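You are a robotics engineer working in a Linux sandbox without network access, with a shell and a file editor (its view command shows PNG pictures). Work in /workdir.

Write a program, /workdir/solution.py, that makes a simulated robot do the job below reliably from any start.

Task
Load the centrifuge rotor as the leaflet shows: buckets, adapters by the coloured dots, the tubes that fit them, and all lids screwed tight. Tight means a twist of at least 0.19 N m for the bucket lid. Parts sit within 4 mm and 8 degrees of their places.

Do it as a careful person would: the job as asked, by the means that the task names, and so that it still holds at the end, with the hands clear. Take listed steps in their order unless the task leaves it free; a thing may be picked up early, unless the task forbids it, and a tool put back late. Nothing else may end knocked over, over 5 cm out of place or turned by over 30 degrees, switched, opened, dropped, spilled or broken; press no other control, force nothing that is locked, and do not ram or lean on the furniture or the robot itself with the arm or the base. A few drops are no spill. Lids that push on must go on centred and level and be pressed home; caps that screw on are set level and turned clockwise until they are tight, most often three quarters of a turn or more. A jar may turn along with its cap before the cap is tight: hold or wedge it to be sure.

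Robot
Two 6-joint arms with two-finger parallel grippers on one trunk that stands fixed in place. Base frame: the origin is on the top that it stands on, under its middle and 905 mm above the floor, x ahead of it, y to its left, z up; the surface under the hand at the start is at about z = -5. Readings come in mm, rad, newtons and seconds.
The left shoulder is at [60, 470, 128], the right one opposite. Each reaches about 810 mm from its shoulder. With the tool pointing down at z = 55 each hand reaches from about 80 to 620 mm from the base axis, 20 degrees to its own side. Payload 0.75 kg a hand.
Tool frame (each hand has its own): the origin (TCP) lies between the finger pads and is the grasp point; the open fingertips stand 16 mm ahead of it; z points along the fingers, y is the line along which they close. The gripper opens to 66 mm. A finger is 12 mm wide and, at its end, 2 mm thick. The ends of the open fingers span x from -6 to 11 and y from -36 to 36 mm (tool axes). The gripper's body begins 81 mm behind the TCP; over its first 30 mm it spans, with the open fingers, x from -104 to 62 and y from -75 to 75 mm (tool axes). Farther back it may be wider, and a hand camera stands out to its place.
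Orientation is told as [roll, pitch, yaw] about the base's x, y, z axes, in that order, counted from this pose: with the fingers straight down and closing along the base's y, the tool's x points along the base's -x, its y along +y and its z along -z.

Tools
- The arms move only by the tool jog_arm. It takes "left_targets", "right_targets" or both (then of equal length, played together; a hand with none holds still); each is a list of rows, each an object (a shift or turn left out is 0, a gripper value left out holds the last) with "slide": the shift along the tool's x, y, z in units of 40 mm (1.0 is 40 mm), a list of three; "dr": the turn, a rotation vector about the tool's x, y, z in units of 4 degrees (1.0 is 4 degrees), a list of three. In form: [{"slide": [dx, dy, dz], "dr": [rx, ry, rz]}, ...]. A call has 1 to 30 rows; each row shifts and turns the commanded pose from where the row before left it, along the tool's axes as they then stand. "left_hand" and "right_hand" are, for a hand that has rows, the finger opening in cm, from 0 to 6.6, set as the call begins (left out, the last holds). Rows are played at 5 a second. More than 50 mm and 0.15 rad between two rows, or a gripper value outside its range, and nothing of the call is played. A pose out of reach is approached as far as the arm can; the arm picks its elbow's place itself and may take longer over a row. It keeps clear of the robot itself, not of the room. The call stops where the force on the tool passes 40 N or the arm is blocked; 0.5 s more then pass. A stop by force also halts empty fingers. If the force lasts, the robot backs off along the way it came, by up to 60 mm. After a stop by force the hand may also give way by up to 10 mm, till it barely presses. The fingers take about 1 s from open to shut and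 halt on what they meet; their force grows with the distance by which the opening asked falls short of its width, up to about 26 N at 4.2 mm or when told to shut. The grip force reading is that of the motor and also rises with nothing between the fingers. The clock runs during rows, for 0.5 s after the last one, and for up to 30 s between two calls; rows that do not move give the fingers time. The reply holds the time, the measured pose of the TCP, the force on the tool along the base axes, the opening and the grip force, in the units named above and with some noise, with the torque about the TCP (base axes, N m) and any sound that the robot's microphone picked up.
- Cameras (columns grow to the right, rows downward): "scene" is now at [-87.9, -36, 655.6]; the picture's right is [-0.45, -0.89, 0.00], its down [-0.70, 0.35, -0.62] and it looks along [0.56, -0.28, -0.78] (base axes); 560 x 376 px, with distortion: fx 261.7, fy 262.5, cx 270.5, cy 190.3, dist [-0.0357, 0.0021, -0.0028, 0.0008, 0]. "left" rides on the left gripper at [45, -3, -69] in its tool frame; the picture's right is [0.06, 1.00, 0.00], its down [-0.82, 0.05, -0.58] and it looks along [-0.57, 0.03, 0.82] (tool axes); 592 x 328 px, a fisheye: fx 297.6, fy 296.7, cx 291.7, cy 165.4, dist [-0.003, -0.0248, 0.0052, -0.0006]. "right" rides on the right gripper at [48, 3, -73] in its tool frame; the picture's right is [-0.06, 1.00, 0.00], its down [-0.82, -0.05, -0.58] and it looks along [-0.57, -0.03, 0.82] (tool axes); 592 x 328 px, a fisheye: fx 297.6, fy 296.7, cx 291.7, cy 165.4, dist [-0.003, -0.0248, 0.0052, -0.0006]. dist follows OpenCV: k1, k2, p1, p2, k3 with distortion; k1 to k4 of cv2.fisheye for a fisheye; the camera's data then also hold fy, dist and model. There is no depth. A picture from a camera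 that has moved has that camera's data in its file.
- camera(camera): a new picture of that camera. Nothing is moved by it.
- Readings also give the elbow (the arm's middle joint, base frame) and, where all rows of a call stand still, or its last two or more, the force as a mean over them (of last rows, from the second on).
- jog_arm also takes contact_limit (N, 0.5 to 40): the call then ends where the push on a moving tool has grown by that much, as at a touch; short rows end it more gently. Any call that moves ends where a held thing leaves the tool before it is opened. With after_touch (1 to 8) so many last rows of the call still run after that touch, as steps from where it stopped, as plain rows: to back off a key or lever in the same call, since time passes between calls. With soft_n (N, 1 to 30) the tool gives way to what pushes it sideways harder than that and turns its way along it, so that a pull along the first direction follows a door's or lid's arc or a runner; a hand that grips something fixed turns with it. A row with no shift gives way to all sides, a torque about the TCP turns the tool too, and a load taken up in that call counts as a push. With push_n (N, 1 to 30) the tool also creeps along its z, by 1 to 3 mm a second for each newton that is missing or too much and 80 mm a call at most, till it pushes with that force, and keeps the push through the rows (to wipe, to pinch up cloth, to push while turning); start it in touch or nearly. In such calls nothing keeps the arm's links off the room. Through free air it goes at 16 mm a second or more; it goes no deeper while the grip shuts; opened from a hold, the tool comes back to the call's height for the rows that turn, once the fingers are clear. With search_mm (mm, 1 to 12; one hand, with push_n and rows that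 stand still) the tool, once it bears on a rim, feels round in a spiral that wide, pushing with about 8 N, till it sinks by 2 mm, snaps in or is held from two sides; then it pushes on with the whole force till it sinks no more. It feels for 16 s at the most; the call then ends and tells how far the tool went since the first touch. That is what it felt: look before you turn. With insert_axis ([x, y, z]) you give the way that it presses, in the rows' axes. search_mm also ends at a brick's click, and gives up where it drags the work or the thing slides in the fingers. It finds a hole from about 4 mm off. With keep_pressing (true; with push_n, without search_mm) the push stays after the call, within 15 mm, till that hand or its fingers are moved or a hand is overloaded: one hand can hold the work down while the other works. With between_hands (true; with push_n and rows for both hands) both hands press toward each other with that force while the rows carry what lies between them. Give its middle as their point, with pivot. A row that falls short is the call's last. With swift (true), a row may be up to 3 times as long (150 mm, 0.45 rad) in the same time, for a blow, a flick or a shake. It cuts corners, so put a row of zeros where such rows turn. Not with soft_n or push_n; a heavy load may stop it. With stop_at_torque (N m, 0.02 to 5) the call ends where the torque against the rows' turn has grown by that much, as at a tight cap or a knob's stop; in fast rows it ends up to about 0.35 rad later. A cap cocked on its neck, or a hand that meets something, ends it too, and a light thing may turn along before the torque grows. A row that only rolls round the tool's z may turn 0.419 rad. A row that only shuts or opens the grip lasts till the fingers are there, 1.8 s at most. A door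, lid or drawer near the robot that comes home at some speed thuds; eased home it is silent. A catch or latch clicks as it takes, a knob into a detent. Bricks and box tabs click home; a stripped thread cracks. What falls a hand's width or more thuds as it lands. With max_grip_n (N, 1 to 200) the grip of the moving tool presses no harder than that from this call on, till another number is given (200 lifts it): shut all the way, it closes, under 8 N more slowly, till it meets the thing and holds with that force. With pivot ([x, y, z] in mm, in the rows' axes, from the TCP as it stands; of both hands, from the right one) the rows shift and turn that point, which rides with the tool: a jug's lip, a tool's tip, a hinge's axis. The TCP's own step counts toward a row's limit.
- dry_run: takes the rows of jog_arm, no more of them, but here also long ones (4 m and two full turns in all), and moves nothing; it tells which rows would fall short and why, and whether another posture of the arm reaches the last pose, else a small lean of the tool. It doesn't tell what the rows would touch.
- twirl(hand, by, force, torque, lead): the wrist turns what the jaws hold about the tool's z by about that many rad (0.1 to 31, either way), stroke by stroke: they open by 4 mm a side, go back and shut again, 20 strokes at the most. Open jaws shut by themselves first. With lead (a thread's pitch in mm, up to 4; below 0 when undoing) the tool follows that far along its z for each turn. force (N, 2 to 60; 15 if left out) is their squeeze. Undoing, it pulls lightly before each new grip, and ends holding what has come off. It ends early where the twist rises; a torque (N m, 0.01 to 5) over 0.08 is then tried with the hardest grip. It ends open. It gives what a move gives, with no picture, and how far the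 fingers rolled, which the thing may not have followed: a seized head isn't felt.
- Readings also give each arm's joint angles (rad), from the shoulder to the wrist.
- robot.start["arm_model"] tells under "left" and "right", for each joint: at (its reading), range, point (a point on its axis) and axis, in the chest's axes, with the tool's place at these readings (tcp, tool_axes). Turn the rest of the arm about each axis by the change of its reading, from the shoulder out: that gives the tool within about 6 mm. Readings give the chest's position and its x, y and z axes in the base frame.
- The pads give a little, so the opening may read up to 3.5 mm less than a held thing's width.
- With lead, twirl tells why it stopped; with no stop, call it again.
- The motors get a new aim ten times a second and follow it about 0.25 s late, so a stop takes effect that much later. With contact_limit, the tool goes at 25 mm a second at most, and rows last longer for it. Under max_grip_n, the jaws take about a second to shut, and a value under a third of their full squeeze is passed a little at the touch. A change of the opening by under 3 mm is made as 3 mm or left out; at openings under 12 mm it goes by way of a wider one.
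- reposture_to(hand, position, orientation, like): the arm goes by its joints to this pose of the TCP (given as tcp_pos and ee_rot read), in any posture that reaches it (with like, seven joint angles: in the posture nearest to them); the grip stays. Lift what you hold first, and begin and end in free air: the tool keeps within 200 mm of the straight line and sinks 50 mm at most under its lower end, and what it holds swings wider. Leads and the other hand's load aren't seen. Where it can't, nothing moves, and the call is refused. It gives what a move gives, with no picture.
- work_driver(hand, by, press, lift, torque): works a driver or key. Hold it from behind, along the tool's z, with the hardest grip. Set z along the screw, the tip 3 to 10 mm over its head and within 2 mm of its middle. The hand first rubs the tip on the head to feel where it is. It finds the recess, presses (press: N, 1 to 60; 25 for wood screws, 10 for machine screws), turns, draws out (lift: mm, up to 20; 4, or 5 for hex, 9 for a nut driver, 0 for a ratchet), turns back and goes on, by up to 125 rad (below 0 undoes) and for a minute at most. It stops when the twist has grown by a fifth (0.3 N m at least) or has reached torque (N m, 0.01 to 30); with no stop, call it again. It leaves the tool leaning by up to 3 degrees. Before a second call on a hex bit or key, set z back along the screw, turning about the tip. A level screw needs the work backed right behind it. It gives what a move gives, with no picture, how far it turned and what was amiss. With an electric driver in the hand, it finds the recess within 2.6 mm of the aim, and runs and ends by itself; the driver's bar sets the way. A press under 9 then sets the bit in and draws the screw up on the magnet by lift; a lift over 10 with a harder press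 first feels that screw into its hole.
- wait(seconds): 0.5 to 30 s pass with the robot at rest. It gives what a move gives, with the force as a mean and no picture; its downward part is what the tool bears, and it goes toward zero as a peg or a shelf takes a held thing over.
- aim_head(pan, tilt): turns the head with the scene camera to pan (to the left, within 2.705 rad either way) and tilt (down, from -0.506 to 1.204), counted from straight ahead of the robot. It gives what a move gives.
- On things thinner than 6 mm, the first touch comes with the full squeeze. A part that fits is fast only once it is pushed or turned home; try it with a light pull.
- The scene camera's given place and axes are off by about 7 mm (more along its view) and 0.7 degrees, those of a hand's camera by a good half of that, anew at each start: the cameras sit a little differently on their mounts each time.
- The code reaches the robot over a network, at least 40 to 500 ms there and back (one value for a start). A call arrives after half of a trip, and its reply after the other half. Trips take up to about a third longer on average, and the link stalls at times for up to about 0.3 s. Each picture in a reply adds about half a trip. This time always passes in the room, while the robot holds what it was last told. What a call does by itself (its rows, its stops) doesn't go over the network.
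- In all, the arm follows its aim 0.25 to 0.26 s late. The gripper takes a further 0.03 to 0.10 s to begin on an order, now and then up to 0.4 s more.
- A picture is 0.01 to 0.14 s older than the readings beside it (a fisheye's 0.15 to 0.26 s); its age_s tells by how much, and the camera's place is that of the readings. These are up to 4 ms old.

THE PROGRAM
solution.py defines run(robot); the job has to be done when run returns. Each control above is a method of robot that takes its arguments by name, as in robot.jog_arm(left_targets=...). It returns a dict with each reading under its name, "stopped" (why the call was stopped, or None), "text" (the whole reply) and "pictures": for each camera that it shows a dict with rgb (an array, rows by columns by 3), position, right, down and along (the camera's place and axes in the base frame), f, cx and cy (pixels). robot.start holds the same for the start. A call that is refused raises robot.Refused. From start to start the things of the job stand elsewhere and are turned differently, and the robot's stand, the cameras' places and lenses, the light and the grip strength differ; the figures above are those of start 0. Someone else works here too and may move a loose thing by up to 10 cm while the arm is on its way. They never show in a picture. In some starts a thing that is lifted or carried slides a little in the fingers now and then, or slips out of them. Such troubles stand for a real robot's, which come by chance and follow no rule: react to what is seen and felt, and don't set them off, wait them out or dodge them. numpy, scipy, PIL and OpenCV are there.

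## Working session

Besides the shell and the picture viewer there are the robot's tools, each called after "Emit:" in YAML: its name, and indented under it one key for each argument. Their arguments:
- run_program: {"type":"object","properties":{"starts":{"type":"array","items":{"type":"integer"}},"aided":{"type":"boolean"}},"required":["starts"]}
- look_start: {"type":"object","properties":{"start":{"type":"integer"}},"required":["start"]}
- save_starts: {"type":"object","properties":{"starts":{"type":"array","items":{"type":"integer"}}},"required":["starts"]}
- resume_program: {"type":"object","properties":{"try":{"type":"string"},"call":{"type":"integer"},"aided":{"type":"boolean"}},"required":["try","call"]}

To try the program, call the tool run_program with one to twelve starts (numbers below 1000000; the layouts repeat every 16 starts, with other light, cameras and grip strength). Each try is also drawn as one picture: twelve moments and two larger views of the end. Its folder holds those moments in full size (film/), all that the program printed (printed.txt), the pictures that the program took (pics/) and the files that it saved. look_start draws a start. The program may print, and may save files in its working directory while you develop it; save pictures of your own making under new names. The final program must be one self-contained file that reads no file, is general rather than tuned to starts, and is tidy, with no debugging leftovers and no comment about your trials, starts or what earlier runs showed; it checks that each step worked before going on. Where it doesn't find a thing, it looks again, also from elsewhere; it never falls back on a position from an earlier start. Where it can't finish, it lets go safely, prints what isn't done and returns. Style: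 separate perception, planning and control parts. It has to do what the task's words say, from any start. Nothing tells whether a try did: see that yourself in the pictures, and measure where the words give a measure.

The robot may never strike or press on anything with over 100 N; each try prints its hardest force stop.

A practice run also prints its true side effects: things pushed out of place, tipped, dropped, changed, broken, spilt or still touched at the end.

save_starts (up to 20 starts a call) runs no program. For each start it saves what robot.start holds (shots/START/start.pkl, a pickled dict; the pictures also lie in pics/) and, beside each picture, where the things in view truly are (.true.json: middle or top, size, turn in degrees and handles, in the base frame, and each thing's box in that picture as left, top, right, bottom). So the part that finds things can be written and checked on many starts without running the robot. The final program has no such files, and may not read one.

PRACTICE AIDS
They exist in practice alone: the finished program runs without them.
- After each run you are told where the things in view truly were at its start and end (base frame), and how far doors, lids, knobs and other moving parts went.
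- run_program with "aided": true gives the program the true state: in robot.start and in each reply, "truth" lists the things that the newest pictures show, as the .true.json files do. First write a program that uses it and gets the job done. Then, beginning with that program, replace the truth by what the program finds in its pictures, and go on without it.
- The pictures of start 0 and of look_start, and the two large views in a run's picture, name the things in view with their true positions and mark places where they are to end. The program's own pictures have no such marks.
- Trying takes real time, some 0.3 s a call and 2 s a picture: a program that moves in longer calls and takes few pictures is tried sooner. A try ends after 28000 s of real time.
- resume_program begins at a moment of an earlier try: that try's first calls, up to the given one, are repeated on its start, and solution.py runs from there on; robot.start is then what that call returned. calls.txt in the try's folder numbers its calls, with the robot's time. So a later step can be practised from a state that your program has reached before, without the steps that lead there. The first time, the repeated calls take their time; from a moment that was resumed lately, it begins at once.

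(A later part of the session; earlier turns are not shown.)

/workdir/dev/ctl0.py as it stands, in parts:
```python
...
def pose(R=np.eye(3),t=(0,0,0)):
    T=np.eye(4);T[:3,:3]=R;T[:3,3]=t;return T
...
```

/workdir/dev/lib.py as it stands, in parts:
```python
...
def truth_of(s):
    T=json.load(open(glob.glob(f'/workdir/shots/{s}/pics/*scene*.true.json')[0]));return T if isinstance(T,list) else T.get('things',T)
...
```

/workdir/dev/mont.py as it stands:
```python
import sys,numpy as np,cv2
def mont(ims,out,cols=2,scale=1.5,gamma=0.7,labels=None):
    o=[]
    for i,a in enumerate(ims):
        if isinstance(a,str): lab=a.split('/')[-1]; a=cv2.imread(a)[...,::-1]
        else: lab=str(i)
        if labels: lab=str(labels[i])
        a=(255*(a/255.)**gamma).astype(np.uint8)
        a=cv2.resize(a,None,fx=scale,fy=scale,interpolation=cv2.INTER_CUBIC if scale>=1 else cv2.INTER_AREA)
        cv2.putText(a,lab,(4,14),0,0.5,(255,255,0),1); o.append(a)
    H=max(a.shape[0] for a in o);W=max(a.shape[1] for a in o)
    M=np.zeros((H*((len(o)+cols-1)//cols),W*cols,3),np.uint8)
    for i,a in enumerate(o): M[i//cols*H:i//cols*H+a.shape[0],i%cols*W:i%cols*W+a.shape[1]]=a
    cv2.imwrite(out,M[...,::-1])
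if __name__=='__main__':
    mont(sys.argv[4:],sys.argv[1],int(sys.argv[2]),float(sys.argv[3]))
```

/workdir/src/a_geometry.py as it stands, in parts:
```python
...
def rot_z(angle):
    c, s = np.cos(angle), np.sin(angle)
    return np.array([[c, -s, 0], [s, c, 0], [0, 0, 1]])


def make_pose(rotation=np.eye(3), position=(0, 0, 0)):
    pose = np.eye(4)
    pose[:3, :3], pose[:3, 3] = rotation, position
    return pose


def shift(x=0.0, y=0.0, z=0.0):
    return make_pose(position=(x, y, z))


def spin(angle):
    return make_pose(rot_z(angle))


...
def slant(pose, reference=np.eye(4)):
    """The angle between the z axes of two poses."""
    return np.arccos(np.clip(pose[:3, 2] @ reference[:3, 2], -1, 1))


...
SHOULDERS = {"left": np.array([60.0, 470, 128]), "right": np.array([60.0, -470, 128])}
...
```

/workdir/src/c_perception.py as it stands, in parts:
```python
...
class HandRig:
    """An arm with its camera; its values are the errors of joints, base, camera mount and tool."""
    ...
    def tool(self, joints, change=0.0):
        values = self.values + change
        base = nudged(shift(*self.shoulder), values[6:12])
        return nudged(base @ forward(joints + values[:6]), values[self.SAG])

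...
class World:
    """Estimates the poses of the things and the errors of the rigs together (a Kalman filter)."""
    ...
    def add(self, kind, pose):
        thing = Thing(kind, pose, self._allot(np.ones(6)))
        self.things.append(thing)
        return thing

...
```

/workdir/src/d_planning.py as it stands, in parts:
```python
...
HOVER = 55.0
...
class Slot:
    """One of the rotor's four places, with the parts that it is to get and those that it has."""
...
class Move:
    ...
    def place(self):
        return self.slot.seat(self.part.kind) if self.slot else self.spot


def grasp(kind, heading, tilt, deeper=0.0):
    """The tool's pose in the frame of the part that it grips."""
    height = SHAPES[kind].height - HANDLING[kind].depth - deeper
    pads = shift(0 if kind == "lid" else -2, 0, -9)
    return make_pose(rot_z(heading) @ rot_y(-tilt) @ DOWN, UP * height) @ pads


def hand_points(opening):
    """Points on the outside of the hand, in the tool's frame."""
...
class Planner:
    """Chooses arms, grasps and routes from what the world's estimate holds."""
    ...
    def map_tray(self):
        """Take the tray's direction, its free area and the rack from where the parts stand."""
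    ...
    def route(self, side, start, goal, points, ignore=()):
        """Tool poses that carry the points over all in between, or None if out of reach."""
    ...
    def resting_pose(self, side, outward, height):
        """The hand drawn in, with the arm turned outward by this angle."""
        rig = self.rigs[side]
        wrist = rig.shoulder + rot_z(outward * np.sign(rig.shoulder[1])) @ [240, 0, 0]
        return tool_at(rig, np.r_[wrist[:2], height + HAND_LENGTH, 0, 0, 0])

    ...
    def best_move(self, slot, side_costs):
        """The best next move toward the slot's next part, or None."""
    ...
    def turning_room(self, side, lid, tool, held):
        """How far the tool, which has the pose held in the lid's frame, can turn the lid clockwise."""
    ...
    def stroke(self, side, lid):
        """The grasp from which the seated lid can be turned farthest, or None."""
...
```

```bash
cd /workdir && cat > dev/t_plan.py <<'E'
exec(open('/workdir/dev/lib.py').read())
def build(s):
    T=truth_of(s);rigs={h:HandRig(SHOULDERS[h],np.eye(4)) for h in SHOULDERS};w=World(rigs.values());yaw=np.radians(T[0]['yaw']);fz=T[0]['foot_top_z'][0]
    F=make_pose(rot_z(yaw),np.r_[T[0]['centre'][:2],0])@shift(0,-170)
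    w.add('rotor',F@spin(-np.pi/4))
    for k,P in {'bucket':[(0,170),(90,170),(0,270),(90,270)],'lid':[(-90,170),(-90,265),(-45,360),(45,360)],'blue adapter':[(-61,-165),(29,-245)],'yellow adapter':[(29,-165),(-61,-245)],'wide tube':[(-93,-335),(93,-335)],'slim tube':[(-31,-335),(31,-335)]}.items():
        for p in P: w.add(k,F@shift(*p,4*k.endswith('tube')))
    pl=Planner(w,rigs);pl.map_tray();return w,pl,[Slot(w.things[0],q) for q in range(4)]
if __name__=='__main__':
  for s in [int(a) for a in sys.argv[1:]] or [0,1,2,3,4,5,6,7,8,10,11,12,13,14,15]:
    w,pl,slots=build(s);act=None;cal=set();out='';t0=time.time();tool={h:pl.resting_pose(h,.7,295) for h in SHOULDERS}
    for i in range(30):
        lv=min(len(x.parts) for x in slots)
        if lv==4: break
        ms=[pl.best_move(x,{h:.2*(h!=act)+.6*(h not in cal) for h in SHOULDERS}) for x in slots if len(x.parts)==lv]
        if not all(ms): out+=' FAIL';break
        m=max(ms,key=lambda m:m.cost);act=m.side;cal.add(act);k=m.part.kind
        if not pl.route(act,tool[act],m.part.pose@grasp(k,m.take,m.tilt)@shift(z=-HOVER),hand_points(66)): out+=' (via)'
        tool[act]=m.place@grasp(k,m.put,m.tilt)@shift(z=-40)
        m.part.pose=m.place@spin(m.put-m.take);out+=' %s%s%.0f'%(act[0].upper(),k[:2],np.degrees(m.tilt))
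        if m.slot:
            m.slot.parts.append(m.part);m.part.seated=True
            if k=='lid':
                h=pl.stroke(act,m.part);g=grasp(k,m.take,m.tilt);out+='[%.1f,%s]'%(pl.turning_room(act,m.part,m.part.pose@g,g),None if h is None else '%.1f/%.0f/%.0f'%(pl.turning_room(act,m.part,m.part.pose@h,h),h[2,3],np.degrees(np.pi-slant(h))))
        else: out+='>'
    print(s,out,'%.0fs'%(time.time()-t0))
E
python3 dev/t_plan.py
```

```text
0  Rbu0 Rbu0 Rbu0 Rbu10 Rbl0 Rye0 Rye0 Rbl0 Rwi0 Rwi0 Rsl0 Rsl0 Rli0[4.3,5.6/59/0] Rli0[4.4,5.7/59/0] Rli15> Rli0[4.5,5.8/59/0] Rli25> Rli0[4.4,5.7/59/0] 14s
1  Rbu0 Rbu10 Rbu0 Rbu25 Rye0 Rye0 Rbl0 Rbl0 Rsl0 Rsl0 Rwi0 Rwi0 Rli0[4.3,5.6/59/0] Rli0[4.5,5.8/59/0] Rli25> (via) Rli0[4.4,5.7/59/0] Lli0> Rli0[4.4,5.7/59/0] 15s
2  Rbu0 Rbu0 Rbu5 Rbu20 Rbl0 Rbl0 Rye0 Rye0 Rwi0 Rwi0 Rsl0 Rsl0 Rli0[4.6,5.9/59/0] Rli0[4.5,5.8/59/0] Rli15> Rli0[4.4,5.7/59/0] Rli30> Rli0[4.4,5.8/59/0] 15s
3  Rbu0 Rbu0 Rbu0 Rbu0 Rye0 Rbl0 Rbl0 Rye0 Rwi0 Rwi0 Rsl0 Rsl0 Rli0[4.6,5.9/59/0] Rli0[4.3,5.7/59/0] Rli0[4.4,5.7/59/0] Rli5[4.5,5.8/59/0] 9s
4  Rbu0 Rbu0 Rbu0 Rbu10 Rye0 Rye0 Rbl0 Rbl0 Rwi0 Rwi0 Rsl0 Rsl0 Rli0[4.3,5.6/59/0] Rli0[4.5,5.8/59/0] Rli5[4.4,5.8/59/0] Rli15> Rli0[4.4,5.7/59/0] 11s
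5  Rbu25 Lbu25 Lbu10 Lbu0 Rye15 Rye0 Rbl0 Rbl0 Rsl20 Rwi10 Rwi5 Rsl0 Rli15[2.1,5.7/45/0] Rli40> Rli0[4.3,5.6/59/0] Lli0> Rli15[4.2,5.8/59/0] Lli5[3.9,5.7/59/0] 17s
6  Lbu5 Lbu0 Lbu0 Lbu0 Lye25 Lbl15 Rbl10 Rye0 Rsl35 Rwi30 Rwi20 Rsl10 Lli10[1.7,5.7/59/0] Lli0[4.5,5.8/59/0] Lli0[4.5,5.8/59/0] Lli0[4.4,5.7/59/0] 7s
7  Rbu0 Rbu0 Rbu0 Rbu10 Rbl0 Rbl0 Rye0 Rye0 Rwi0 Rwi0 Rsl0 Rsl0 Rli0[4.3,5.6/59/0] Rli0[4.3,5.7/59/0] Rli10[4.4,5.7/59/0] Rli20> Rli0[4.4,5.7/59/0] 12s
8  Rbu20 Rbu35 Lbu15 Lbu0 Rye10 Rye0 Rbl0 Rbl0 Rsl15 Rwi5 Rwi0 Rsl0 Rli10[2.6,5.6/59/0] Lli0> Lli5[3.3,5.7/59/0] Rli25> Rli0[4.6,5.9/59/0] Lli10> Rli25> Rli5[4.5,5.8/59/0] 16s
10  Lbu5 Lbu0 Lbu0 Lbu0 Lye25 Lye35 Lbl15 (via) Rbl20 Rwi25 Rsl30 Rwi10 Rsl0 Lli10[2.2,5.7/59/0] Lli0[4.6,5.9/59/0] Lli0[4.5,5.9/59/0] Lli0[4.5,5.8/59/0] 7s
11  Rbu0 Rbu0 Rbu0 Rbu10 Rbl0 Rbl0 Rye0 Rye0 Rsl0 Rwi0 Rwi0 Rsl0 Rli0[4.3,5.7/59/0] Rli0[4.4,5.7/59/0] Rli10[4.2,5.8/59/0] Rli20> Rli0[4.4,5.8/59/0] 11s
12  Rbu0 Rbu0 Rbu0 Rbu15 Rbl0 Rbl0 Rye0 Rye0 Rwi0 Rwi0 Rsl0 Rsl0 Rli0[4.3,5.6/59/0] Rli0[4.3,5.6/59/0] Rli10[4.5,5.8/59/0] Rli25> Rli0[4.4,5.7/59/0] 12s
13  Rbu0 Rbu0 Rbu0 Rbu0 Rbl0 Rbl0 Rye0 Rye0 Rwi0 Rwi0 Rsl0 Rsl0 Rli0[4.6,5.9/59/0] Rli0[4.5,5.9/59/0] Rli0[4.4,5.7/59/0] Rli0[4.5,5.8/59/0] 10s
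14  Rbu0 Rbu0 Rbu0 Rbu15 Rye0 Rye0 Rbl0 Rbl0 Rwi0 Rwi0 Rsl0 Rsl0 Rli0[4.5,5.8/59/0] Rli0[4.3,5.6/59/0] Rli15> Rli0[4.4,5.7/59/0] Rli25> Rli0[4.4,5.7/59/0] 14s
15  Rbu0 Rbu0 Rbu0 Rbu15 Rbl0 Rbl0 Rye0 Rye0 Rwi0 Rwi0 Rsl0 Rsl0 Rli0[4.3,5.6/59/0] Rli0[4.5,5.9/59/0] Rli15> Rli0[4.4,5.7/59/0] Rli25> Rli0[4.5,5.8/59/0] 15s
```

Emit:
run_program:
  starts: [0,3,5,6]
  aided: true

```text
start 0: the program ran to its end; ended at 170 s after 91 calls; force stops 0; side effects: none; picture: runs/008_start0/film.png
truly, at the start (base frame, mm): rotor bucket middle [300.0, -81.0, 38.0], turned 5.0 degrees; tube adapter middle [268.0, -420.0, 44.0], turned -85.0 degrees; wide culture tube middle [249.0, -592.0, 60.0], turned -85.0 degrees; rotor bucket middle [292.0, 19.0, 38.0], turned 5.0 degrees; tube adapter middle [358.0, -412.0, 44.0], turned -85.0 degrees; slim culture tube middle [311.0, -587.0, 60.0], turned -85.0 degrees; rotor bucket middle [390.0, -73.0, 38.0], turned 5.0 degrees; tube adapter middle [364.0, -492.0, 44.0], turned -85.0 degrees; wide culture tube middle [434.0, -577.0, 60.0], turned -85.0 degrees; rotor bucket middle [382.0, 26.0, 38.0], turned 5.0 degrees; tube adapter middle [274.0, -499.0, 44.0], turned -85.0 degrees; slim culture tube middle [372.0, -582.0, 60.0], turned -85.0 degrees; bucket lid middle [211.0, -88.0, 30.0], turned -85.0 degrees; bucket lid middle [203.0, 7.0, 30.0], turned -85.0 degrees; bucket lid middle [240.0, 105.0, 30.0], turned -85.0 degrees; bucket lid middle [330.0, 112.0, 30.0], turned -85.0 degrees
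truly, at the end (base frame, mm): rotor bucket middle [270.0, -302.0, 50.0], turned 50.0 degrees; tube adapter middle [268.0, -420.0, 44.0], turned -85.0 degrees; wide culture tube middle [249.0, -592.0, 60.0], turned -85.0 degrees; rotor bucket middle [358.0, -199.0, 50.0], turned 49.0 degrees; tube adapter middle [358.0, -412.0, 44.0], turned -85.0 degrees; slim culture tube middle [311.0, -587.0, 60.0], turned -85.0 degrees; rotor bucket middle [390.0, -73.0, 38.0], turned 5.0 degrees; tube adapter middle [364.0, -492.0, 44.0], turned -85.0 degrees; rotor bucket middle [382.0, 26.0, 38.0], turned 5.0 degrees; tube adapter middle [274.0, -499.0, 44.0], turned -85.0 degrees; bucket lid middle [211.0, -88.0, 30.0], turned -85.0 degrees; bucket lid middle [203.0, 7.0, 30.0], turned -85.0 degrees; bucket lid middle [240.0, 105.0, 30.0], turned -85.0 degrees; bucket lid middle [330.0, 112.0, 30.0], turned -85.0 degrees; centrifuge rotor middle [314.0, -250.0, 35.0], turned -85.0 degrees; rotor tray middle [314.0, -250.0, 1.0], turned -85.0 degrees
.2 1.7 2.9] [-0.3 -0.1 -0.2] q6 -90 F [-12.7 -15.9  -6. ] Tz -0.04 w 65.9
  79      obs 30 ro 0.96 bu 0.55 bu* 0.72 bu 0.79 li 0.80 li 0.80 li 0.74 sag [-0.1  0.2 -0.1]
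  79          bucket moved [ 0.2 -0.1  0. ] [ 0.   0.  -1.4] at [402.6 -74.2  -0.1] est-true [12.6 -1.2  0.9] tilt 0.0/0 yaw -1
  79      obs 31 ro 0.96 bu 0.56 bu 0.73 bu 0.79 li 0.80 li 0.80 li 0.74 sag [-0.1  0.1 -0.1]
  80      go r 5 [401.  -73.4  99. ] err [-0.  -0.4 -2.9] [-0.  -0.2  0.1] q6 -91 F [11.7 14.9  2.5] Tz -0.04 w 65.9
  81      obs 32 ro 0.97 bu 0.62 bu* 0.73 bu 0.73 li 0.84 li 0.89 li 0.73 sag [-0.2 -0.1  0. ]
  81          bucket moved [-0.  -0.2 -0. ] [ 0.  -0.  -1.4] at [402.5 -74.4  -0.1] est-true [12.5 -1.4  0.9] tilt 0.0/0 yaw -1
  81      obs 33 ro 0.97 bu 0.63 bu 0.76 bu 0.73 li 0.84 li 0.89 li 0.73 sag [-0.2 -0.1  0. ]
  82      go r 5 [401.1 -74.8  75.5] err [ 0.1 -1.6 -2.5] [-0.3  0.3 -0.3] q6 -89 F [-7.1 -8.3  0.6] Tz 0.03 w 65.9
  83      go r 5 [400.2 -71.8 119.5] err [-0.8  1.4 -3.4] [-0.6  0.6  0.4] q6 -90 F [ 1.4  1.1 -6.9] Tz 0.00 w 65.9
  84      go r 3 [401.5 -73.  103.1] err [0.5 0.1 1.1] [ 0.3 -0.1 -0.1] q6 -89 F [14.7 18.4  1.9] Tz -0.02 w 65.9
  85      obs 34 ro 0.93 bu 0.59 bu* 0.72 bu 0.71 li 0.86 li 0.84 li 0.77 sag [0.  0.2 0.2]
  85          bucket moved [-0.   0.1  0. ] [ 0.   0.  -0.3] at [402.5 -74.2  -0.1] est-true [12.5 -1.3  0.9] tilt 0.0/0 yaw -1
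  85      obs 35 ro 0.93 bu 0.59 bu 0.77 bu 0.73 li 0.86 li 0.84 li 0.75 sag [0.  0.2 0.2]
  86      go r 6 [401.9 -72.6  85. ] err [0.9 0.4 7.1] [ 0.6 -0.8 -0. ] q6 -89 F [1.5 1.3 5.4] Tz -0.06 w 65.9
  87      go r 4 [401.4 -72.4 118.8] err [ 0.4  0.6 -4.2] [-0.3  0.3  0.4] q6 -90 F [-0.1  0.5 -7.3] Tz 0.05 w 65.9
  88      go r 3 [402.3 -74.1 100.5] err [ 1.3 -1.1 -1.4] [-0.1 -0.  -0.4] q6 -89 F [13.6 16.6  0.9] Tz -0.02 w 65.9
  89      obs 36 ro 0.95 bu 0.56 bu* 0.75 bu 0.72 li 0.87 li 0.87 li 0.75 sag [-0.1  0.1 -0.1]
  89          bucket moved [-0.  -0.1  0. ] [-0.   0.  -0.3] at [402.5 -74.3  -0. ] est-true [12.5 -1.3  1. ] tilt 0.0/0 yaw -1
  89      obs 37 ro 0.95 bu 0.60 bu 0.77 bu 0.72 li 0.87 li 0.87 li 0.74 sag [-0.1  0.1 -0.1]
  90      go r 5 [399.5 -70.8  83.8] err [-1.5  2.2  5.9] [ 0.5 -0.3  0.2] q6 -90 F [1.1 1.8 5.8] Tz -0.02 w 65.9
  91      go r 4 [401.8 -74.4 118.2] err [ 0.8 -1.4 -4.7] [-0.3  0.2  0.2] q6 -90 F [ 0.8  1.9 -7.8] Tz -0.03 w 65.9
  91      SETBACK the fingers do not get round the bucket
Not done: the fingers do not get round the bucket
calls 91 wall 166

start 3: the program ran to its end; ended at 152 s after 81 calls; force stops 0; side effects: none; picture: runs/008_start3/film.png
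truly, at the start (base frame, mm): rotor bucket middle [311.0, -169.0, 42.0], turned 7.0 degrees; tube adapter middle [294.0, -509.0, 48.0], turned -83.0 degrees; wide culture tube middle [282.0, -682.0, 65.0], turned -83.0 degrees; rotor bucket middle [298.0, -70.0, 42.0], turned 7.0 degrees; tube adapter middle [383.0, -498.0, 48.0], turned -83.0 degrees; slim culture tube middle [344.0, -674.0, 65.0], turned -83.0 degrees; rotor bucket middle [400.0, -158.0, 42.0], turned 7.0 degrees; tube adapter middle [393.0, -577.0, 48.0], turned -83.0 degrees; wide culture tube middle [467.0, -658.0, 65.0], turned -83.0 degrees; rotor bucket middle [388.0, -59.0, 42.0], turned 7.0 degrees; tube adapter middle [304.0, -588.0, 48.0], turned -83.0 degrees; slim culture tube middle [405.0, -666.0, 65.0], turned -83.0 degrees; bucket lid middle [222.0, -180.0, 34.0], turned -83.0 degrees; bucket lid middle [210.0, -86.0, 34.0], turned -83.0 degrees; bucket lid middle [242.0, 14.0, 34.0], turned -83.0 degrees; bucket lid middle [332.0, 25.0, 34.0], turned -83.0 degrees
truly, at the end (base frame, mm): rotor bucket middle [292.0, -392.0, 54.0], turned 53.0 degrees; tube adapter middle [294.0, -509.0, 48.0], turned -83.0 degrees; wide culture tube middle [282.0, -682.0, 65.0], turned -83.0 degrees; rotor bucket middle [373.0, -283.0, 54.0], turned 52.0 degrees; tube adapter middle [383.0, -498.0, 48.0], turned -83.0 degrees; slim culture tube middle [344.0, -674.0, 65.0], turned -83.0 degrees; rotor bucket middle [400.0, -158.0, 42.0], turned 7.0 degrees; tube adapter middle [393.0, -577.0, 48.0], turned -83.0 degrees; wide culture tube middle [467.0, -658.0, 65.0], turned -83.0 degrees; rotor bucket middle [302.0, -110.0, 42.0], turned 2.0 degrees; tube adapter middle [304.0, -588.0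, 48.0], turned -83.0 degrees; slim culture tube middle [405.0, -666.0, 65.0], turned -83.0 degrees; bucket lid middle [222.0, -180.0, 34.0], turned -83.0 degrees; bucket lid middle [210.0, -86.0, 34.0], turned -83.0 degrees; bucket lid middle [243.0, 14.0, 34.0], turned -83.0 degrees; bucket lid middle [332.0, 25.0, 34.0], turned -83.0 degrees
           bucket moved [-0.  -0.3 -0.1] [-0.2 -0.  -0.3] at [ 370.6 -281.7   82.5] est-true [-3.4  2.3 -2.5] tilt 0.1/0 yaw 1
  69        go r 3 [ 370.  -278.5  147.2] err [-0.6  0.2 -0.5] [-0.1 -0.3 -0. ] q6 -64 F [ 1.4 -0.5  4.6] Tz -0.07 w 51.3 foot 70.6 est-true [-3.7  1.8 -2.4] tilt 0.3/0 yaw 0
  70      go r 2 [ 369.8 -278.4  139.1] err [-0.8  0.3 -0.6] [0.4 0.1 0. ] q6 -64 F [-0.1 -0.2  3.1] Tz 0.00 w 51.3 foot 62.5 est-true [-3.2  2.2 -3.5] tilt 0.4/0 yaw 0
  71      go r 2 [ 370.8 -278.2  128.6] err [ 0.1  0.4 -1.1] [-0.   0.1  0.1] q6 -64 F [0.5 0.5 3.9] Tz 0.04 w 51.3 foot 52.0 est-true [-3.2  2.  -3. ] tilt 0.1/0 yaw 0
  72      go r 4 [ 370.1 -278.6  107.4] err [-0.5  0.  -1.3] [-0.1 -0.  -0. ] q6 -64 F [ 1.1 -1.   5.5] Tz 0.00 w 51.3 foot 30.8 est-true [-2.8  1.6 -3.2] tilt 0.1/0 yaw 0
  73      go r 3 [ 370.2 -278.3   96.2] err [-0.4  0.3 -0.5] [-0.   0.1  0.1] q6 -64 F [0.3 1.6 4.2] Tz 0.00 w 51.3 foot 19.6 est-true [-3.7  2.  -3.4] tilt 0.1/0 yaw 0
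  74      go r 2 [ 369.9 -278.1   88.4] err [-0.7  0.5  1.2] [ 0.1 -0.1  0.1] q6 -64 F [ 0.4  0.4 12.4] Tz 0.02 w 51.3 foot 11.8 est-true [-2.9  2.2 -3.2] tilt 0.1/0 yaw 0
  76      go r 5 [ 371.3 -277.2  130. ] err [0.8 1.  1.6] [ 0.2 -0.1  0.2] q6 -64 F [ 0.9  1.6 -7.6] Tz 0.01 w 66.0
  76      > inspect_slot
  77        obs 28 ro 0.97 bu* 0.59 bu 0.97 bu 0.96 li 0.79 li 0.85 li 0.89 sag [ 0.1  0.  -0.2]
  77            bucket moved [-0.2  0.2  0. ] [0.1 0.1 0. ] at [ 369.9 -280.4   12.2] est-true [-3.1  2.4 -2.8] tilt 0.2/0 yaw 0
  77        slot bucket [ 0.2  1.2 12. ] est-true [-3.1  2.4 -2.8] tilt 0.2/0 yaw 0
  77  > advance t=145 wall 148
  77    > take right bucket tilt 0 cost 0.06 slot 0
  78      go r 13 [384.4 -55.4 134. ] err [ 1.3 -1.1  0.8] [-0.4 -0.3 -0.1] q6 -88 F [-12. -17.  -5.] Tz -0.04 w 66.0
  79      obs 29 ro 0.96 bu* 0.66 li 0.75 li 0.82 li 0.76 sag [ 0.1  0.2 -0.1]
  79          bucket moved [0.3 0.3 0. ] [ 0.  -0.   1.8] at [385.  -55.4   0.2] est-true [-3.   3.6 -2.8] tilt 0.0/0 yaw 1
  79      obs 30 ro 0.96 bu 0.65 li 0.75 li 0.82 li 0.77 sag [ 0.1  0.2 -0.1]
  80      go r 5 [382.6 -53.2  99.2] err [-0.7  1.  -3. ] [-0.3  0.2  0.2] q6 -90 F [1.8 1.8 4.3] Tz -0.05 w 66.0
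  81      obs 31 bu* 0.05 li 0.76 li 0.84 li 0.69 sag [ 0.   0.1 -0.1]
  81          bucket moved [ 0.  0. -0.] [-0. -0. -0.] at [385.  -55.4   0.2] est-true [83.  54.6 -2.8] tilt 0.0/0 yaw 6
  81      SETBACK the bucket is not where it was
Not done: the bucket is not where it was
calls 81 wall 155

start 5: the program ran to its end; ended at 85 s after 34 calls; force stops 0; side effects: none; picture: runs/008_start5/film.png
truly, at the start (base frame, mm): rotor bucket middle [317.0, 118.0, 36.0], turned 4.0 degrees; tube adapter middle [282.0, -221.0, 42.0], turned -86.0 degrees; wide culture tube middle [262.0, -393.0, 58.0], turned -86.0 degrees; rotor bucket middle [309.0, 218.0, 36.0], turned 4.0 degrees; tube adapter middle [372.0, -214.0, 42.0], turned -86.0 degrees; slim culture tube middle [324.0, -388.0, 58.0], turned -86.0 degrees; rotor bucket middle [407.0, 125.0, 36.0], turned 4.0 degrees; tube adapter middle [378.0, -294.0, 42.0], turned -86.0 degrees; wide culture tube middle [448.0, -379.0, 58.0], turned -86.0 degrees; rotor bucket middle [399.0, 224.0, 36.0], turned 4.0 degrees; tube adapter middle [288.0, -301.0, 42.0], turned -86.0 degrees; slim culture tube middle [386.0, -383.0, 58.0], turned -86.0 degrees; bucket lid middle [227.0, 111.0, 28.0], turned -86.0 degrees; bucket lid middle [220.0, 206.0, 28.0], turned -86.0 degrees; bucket lid middle [258.0, 304.0, 28.0], turned -86.0 degrees; bucket lid middle [348.0, 311.0, 28.0], turned -86.0 degrees
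truly, at the end (base frame, mm): rotor bucket middle [317.0, 118.0, 36.0], turned 4.0 degrees; tube adapter middle [282.0, -221.0, 42.0], turned -86.0 degrees; rotor bucket middle [309.0, 218.0, 36.0], turned 4.0 degrees; tube adapter middle [372.0, -214.0, 42.0], turned -86.0 degrees; rotor bucket middle [407.0, 125.0, 36.0], turned 4.0 degrees; tube adapter middle [378.0, -294.0, 42.0], turned -86.0 degrees; wide culture tube middle [448.0, -379.0, 58.0], turned -86.0 degrees; rotor bucket middle [399.0, 224.0, 36.0], turned 4.0 degrees; tube adapter middle [288.0, -301.0, 42.0], turned -86.0 degrees; slim culture tube middle [386.0, -383.0, 58.0], turned -86.0 degrees; bucket lid middle [227.0, 111.0, 28.0], turned -86.0 degrees; bucket lid middle [220.0, 206.0, 28.0], turned -86.0 degrees; bucket lid middle [258.0, 304.0, 28.0], turned -86.0 degrees; bucket lid middle [348.0, 311.0, 28.0], turned -86.0 degrees; centrifuge rotor middle [330.0, -52.0, 33.0], turned -86.0 degrees; rotor tray middle [330.0, -52.0, -1.0], turned -86.0 degrees
l 0.86 ye 1.00 ye 1.00 sl 0.79 sag [ 0.3 -0.1  0.5]
  22      go r 17 [ 349.9 -203.7  180.6] err [ 0.4  1.  -0.6] [-0.5 -0.2 -0. ] q6 94 F [ -7.1 -10.3  -3.7] Tz 0.05 w 65.9
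  23      obs 8 bl 0.87 ye 0.80 ye 0.85 wi 0.94 wi 0.97 sl 0.93 sag [ 0.3 -0.   0.1]
  24      go r 11 [ 414.8 -256.4  158.6] err [ 0.6  0.6 -1.7] [-0.   0.4 -0.4] q6 148 F [0.9 0.8 4.3] Tz -0.02 w 65.9
  25      obs 9 bl 0.82 bl 0.84 ye 0.84 ye 0.81 wi 0.92 wi 0.92 sl 0.89 sl 0.85 sag [-0.   0.   0.1]
  26      go r 13 [308.9 -63.8 175.6] err [-0.8 -0.3 -2. ] [-0.2 -0.3  0.4] q6 82 F [ -6.5 -10.8  -2.3] Tz 0.03 w 65.9
  27      obs 10 ro 0.98 ye 0.85 bu 0.92 bu 0.82 sag [ 0.   0.1 -0. ]
  28      go r 11 [241.9 -79.4 139.6] err [-3.5 -1.1 -1.5] [-0.4 -0.5  0. ] q6 63 F [ 1.7  9.1 -0.9] Tz -0.07 w 65.9
  29      obs 11 ro 0.83 bl 0.84 bl 0.81 ye 0.95 bu 0.92 li 0.86 sag [-0.2 -0.1 -0.1]
  29  > advance t=73 wall 63
  29    > take right bucket tilt 25 cost 0.56 slot 2
  30      go r 11 [300.1 100.3 122.2] err [ 0.8 -2.9 -5.6] [-0.7  0.2  0. ] q6 25 F [ -5.9 -14.6  -1.2] Tz -0.11 w 65.9
  31      obs 12 bu* 0.91 bu 0.97 bu 0.88 bu 0.86 li 0.75 li 0.60 sag [-0.1  0.5  0. ]
  31          bucket moved [-0.2 -0.9  0.1] [-0.  -0.  -0.1] at [315.7 121.3   0.1] est-true [-1.3  3.3  3.1] tilt 0.0/0 yaw -0
  31      obs 13 bu 0.94 bu 0.99 bu 0.88 bu 0.86 li 0.74 li 0.59 sag [-0.   0.3 -0. ]
  32      go r 4 [309.4 113.6 102. ] err [1.8 1.3 2.1] [-0.2 -0.1 -0.2] q6 27 F [ -7.2 -19.3  -1.7] Tz -0.06 w 65.9
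  33      obs 14 bu* 0.90 bu 0.92 bu 0.88 bu 0.87 li 0.62 li 0.60 sag [ 0.2  0.4 -0.2]
  33          bucket moved [-0.   0.1  0.1] [-0. -0. -0.] at [315.7 121.4   0.2] est-true [-1.3  3.4  3.2] tilt 0.0/0 yaw -1
  33      obs 15 bu 0.90 bu 0.93 bu 0.87 bu 0.86 li 0.64 li 0.56 sag [ 0.2  0.3 -0.2]
  34      STOPPED stopped in row 7 (right hand): the force on the tool changed by as much as was asked; the commanded pose now lies on the row's line, as far along as the tool got
  34      go r 5 [312.7 118.3  71. ] err [-1.7 -1.6 -7.2] [-0.9  0.6  0.1] q6 23 F [ -4.8 -15.7  -3.1] Tz 0.02 w 65.9
  34      SETBACK the right arm stopped: stopped in row 7 (right hand): the force on the tool changed by as much as was asked; the commanded pose now lies on the row's line, as far along as the tool got
Not done: the right arm stopped: stopped in row 7 (right hand): the force on the tool changed by as much as was asked; the commanded pose now lies on the row's line, as far along as the tool got
calls 34 wall 73

start 6: the program ran to its end; ended at 76 s after 39 calls; force stops 0; side effects: rotor bucket3 is still touched; picture: runs/008_start6/film.png
truly, at the start (base frame, mm): rotor bucket middle [329.0, 213.0, 35.0], turned -8.0 degrees; tube adapter middle [224.0, -111.0, 41.0], turned -98.0 degrees; wide culture tube middle [169.0, -275.0, 57.0], turned -98.0 degrees; rotor bucket middle [342.0, 312.0, 35.0], turned -8.0 degrees; tube adapter middle [314.0, -123.0, 41.0], turned -98.0 degrees; slim culture tube middle [230.0, -283.0, 57.0], turned -98.0 degrees; rotor bucket middle [418.0, 201.0, 35.0], turned -8.0 degrees; tube adapter middle [303.0, -202.0, 41.0], turned -98.0 degrees; wide culture tube middle [353.0, -300.0, 57.0], turned -98.0 degrees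; rotor bucket middle [431.0, 300.0, 35.0], turned -8.0 degrees; tube adapter middle [214.0, -190.0, 41.0], turned -98.0 degrees; slim culture tube middle [292.0, -292.0, 57.0], turned -98.0 degrees; bucket lid middle [240.0, 225.0, 27.0], turned -98.0 degrees; bucket lid middle [252.0, 319.0, 27.0], turned -98.0 degrees; bucket lid middle [310.0, 407.0, 27.0], turned -98.0 degrees; bucket lid middle [399.0, 395.0, 27.0], turned -98.0 degrees
truly, at the end (base frame, mm): rotor bucket middle [329.0, 213.0, 35.0], turned -8.0 degrees; tube adapter middle [224.0, -111.0, 41.0], turned -98.0 degrees; wide culture tube middle [169.0, -275.0, 57.0], turned -98.0 degrees; rotor bucket middle [342.0, 312.0, 35.0], turned -8.0 degrees; tube adapter middle [314.0, -123.0, 41.0], turned -98.0 degrees; slim culture tube middle [230.0, -283.0, 57.0], turned -98.0 degrees; rotor bucket middle [345.0, -11.0, 118.0], turned -51.0 degrees; tube adapter middle [303.0, -202.0, 41.0], turned -98.0 degrees; wide culture tube middle [353.0, -300.0, 57.0], turned -98.0 degrees; rotor bucket middle [431.0, 300.0, 35.0], turned -8.0 degrees; tube adapter middle [214.0, -190.0, 41.0], turned -98.0 degrees; slim culture tube middle [292.0, -292.0, 57.0], turned -98.0 degrees; bucket lid middle [240.0, 225.0, 27.0], turned -98.0 degrees; bucket lid middle [252.0, 319.0, 27.0], turned -98.0 degrees; bucket lid middle [310.0, 407.0, 27.0], turned -98.0 degrees; bucket lid middle [399.0, 395.0, 27.0], turned -98.0 degrees
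-0.2  0.2]
  28      go l 11 [319.6 135.  140.7] err [ 1.8  1.6 -0.3] [-0.2  0.3  0.1] q6 63 F [ 1.7 -0.8  5.5] Tz -0.23 w 66.0
  29      obs 11 ro 0.87 bl 0.83 bl 0.83 ye 0.99 ye 1.00 wi 0.91 wi 0.81 sl 0.83 sl 0.93 sag [-0.1  0.1  0. ]
  29  > advance t=59 wall 51
  29    > take left bucket tilt 5 cost 0.18 slot 0
  30      go l 10 [416.  202.2 134.6] err [-0.4  1.   1.6] [-0.   0.1  0.2] q6 5 F [-11.3   7.1  -3.2] Tz -0.01 w 66.0
  31      obs 12 ro 0.99 bu 0.79 bu* 0.81 sag [ 0.  0. -0.]
  31          bucket moved [0.  0.1 0. ] [-0.  -0.  -0.1] at [419.2 199.    0.1] est-true [ 1.2 -2.   4.1] tilt 0.0/0 yaw -2
  31      obs 13 ro 1.00 bu 0.87 bu 0.80 sag [ 0.1 -0.  -0. ]
  32      go l 5 [416.3 199.1  98.5] err [-2.1 -0.5 -3.7] [ 0.4  0.4 -0.2] q6 5 F [-2.5  1.3  3. ] Tz 0.04 w 66.0
  33      obs 14 ro 1.00 bu 0.81 bu* 0.76 sag [-0.2 -0.  -0.1]
  33          bucket moved [-0.1  0.2  0. ] [-0.   0.   0.1] at [419.  199.3   0.1] est-true [ 1.  -1.7  4.1] tilt 0.0/0 yaw -1
  33      obs 15 ro 1.00 bu 0.81 bu 0.75 sag [-0.1 -0.  -0.1]
  34      go l 5 [419.4 197.4  77.5] err [-0.5 -1.1 -0.7] [ 0.1  0.1 -0.2] q6 5 F [ 1.8 -1.   5.5] Tz -0.02 w 66.0
  36      go l 4 [419.9 197.6  96.6] err [-0.3  0.2 -5.6] [ 0.4  0.7 -0.1] q6 4 F [  0.3  -0.9 -10.3] Tz 0.02 w 50.7 foot 19.6 est-true [ 1.2 -1.2  4.6] tilt 0.8/1 yaw -2
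  37      obs 16 ro 1.00 bu 0.80 bu* 0.76 sag [0.1 0.2 0.1]
  37          bucket moved [0.2 0.  1.9] [-0.1 -0.2 -0.5] at [417.9 200.1  21.5] est-true [ 1.2 -1.2  6.5] tilt 0.6/1 yaw -3
  37    > insert
  38      go l 13 [345.  -13.4 169.2] err [-2.5  0.5  3.8] [ 0.2 -0.6 -0.2] q6 25 F [-13.9  24.   -9.9] Tz 0.04 w 50.7 foot 93.9 est-true [ 0.3 -0.9  5.9] tilt 0.6/1 yaw -2
  38      > line_up
  39        STOPPED stopped in row 3 (left hand): the force on the tool changed by as much as was asked; the commanded pose now lies on the row's line, as far along as the tool got
  39        go l 3 [345.6 -14.  160.4] err [-1.9 -0.1  4.4] [ 0.2 -0.1 -0.4] q6 26 F [  6.4 -11.2   2.2] Tz 0.01 w 50.7 foot 85.0 est-true [ 0.7 -0.5  6. ] tilt 0.3/1 yaw -2
  39        SETBACK the left arm stopped: stopped in row 3 (left hand): the force on the tool changed by as much as was asked; the commanded pose now lies on the row's line, as far along as the tool got
Not done: the left arm stopped: stopped in row 3 (left hand): the force on the tool changed by as much as was asked; the commanded pose now lies on the row's line, as far along as the tool got
calls 39 wall 70
```

```bash
cd /workdir && wc -l src/* dev/harness.py && cat mk.py
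```

```text
  141 src/a_geometry.py
  141 src/b_parts.py
  464 src/c_perception.py
  281 src/d_planning.py
  131 src/e_control.py
  301 src/f_job.py
   71 dev/harness.py
 1530 total
"""mk.py final | dev [state.pkl] [extra.py]"""
import sys,glob,base64,zlib
src=''.join(open(f).read() for f in sorted(glob.glob('/workdir/src/[a-z]_*.py')))
if sys.argv[1]=='dev':
    st=[a for a in sys.argv[2:] if a.endswith('.pkl')]
    src+='\n_STATE=%r\n'%(base64.b64encode(zlib.compress(open(st[0],'rb').read())) if st else None)+open('/workdir/dev/harness.py').read()+''.join(open(a).read() for a in sys.argv[2:] if a.endswith('.py'))
compile(src,'solution.py','exec');open('/workdir/solution.py','w').write(src);print(len(src.split('\n')),'lines')
```

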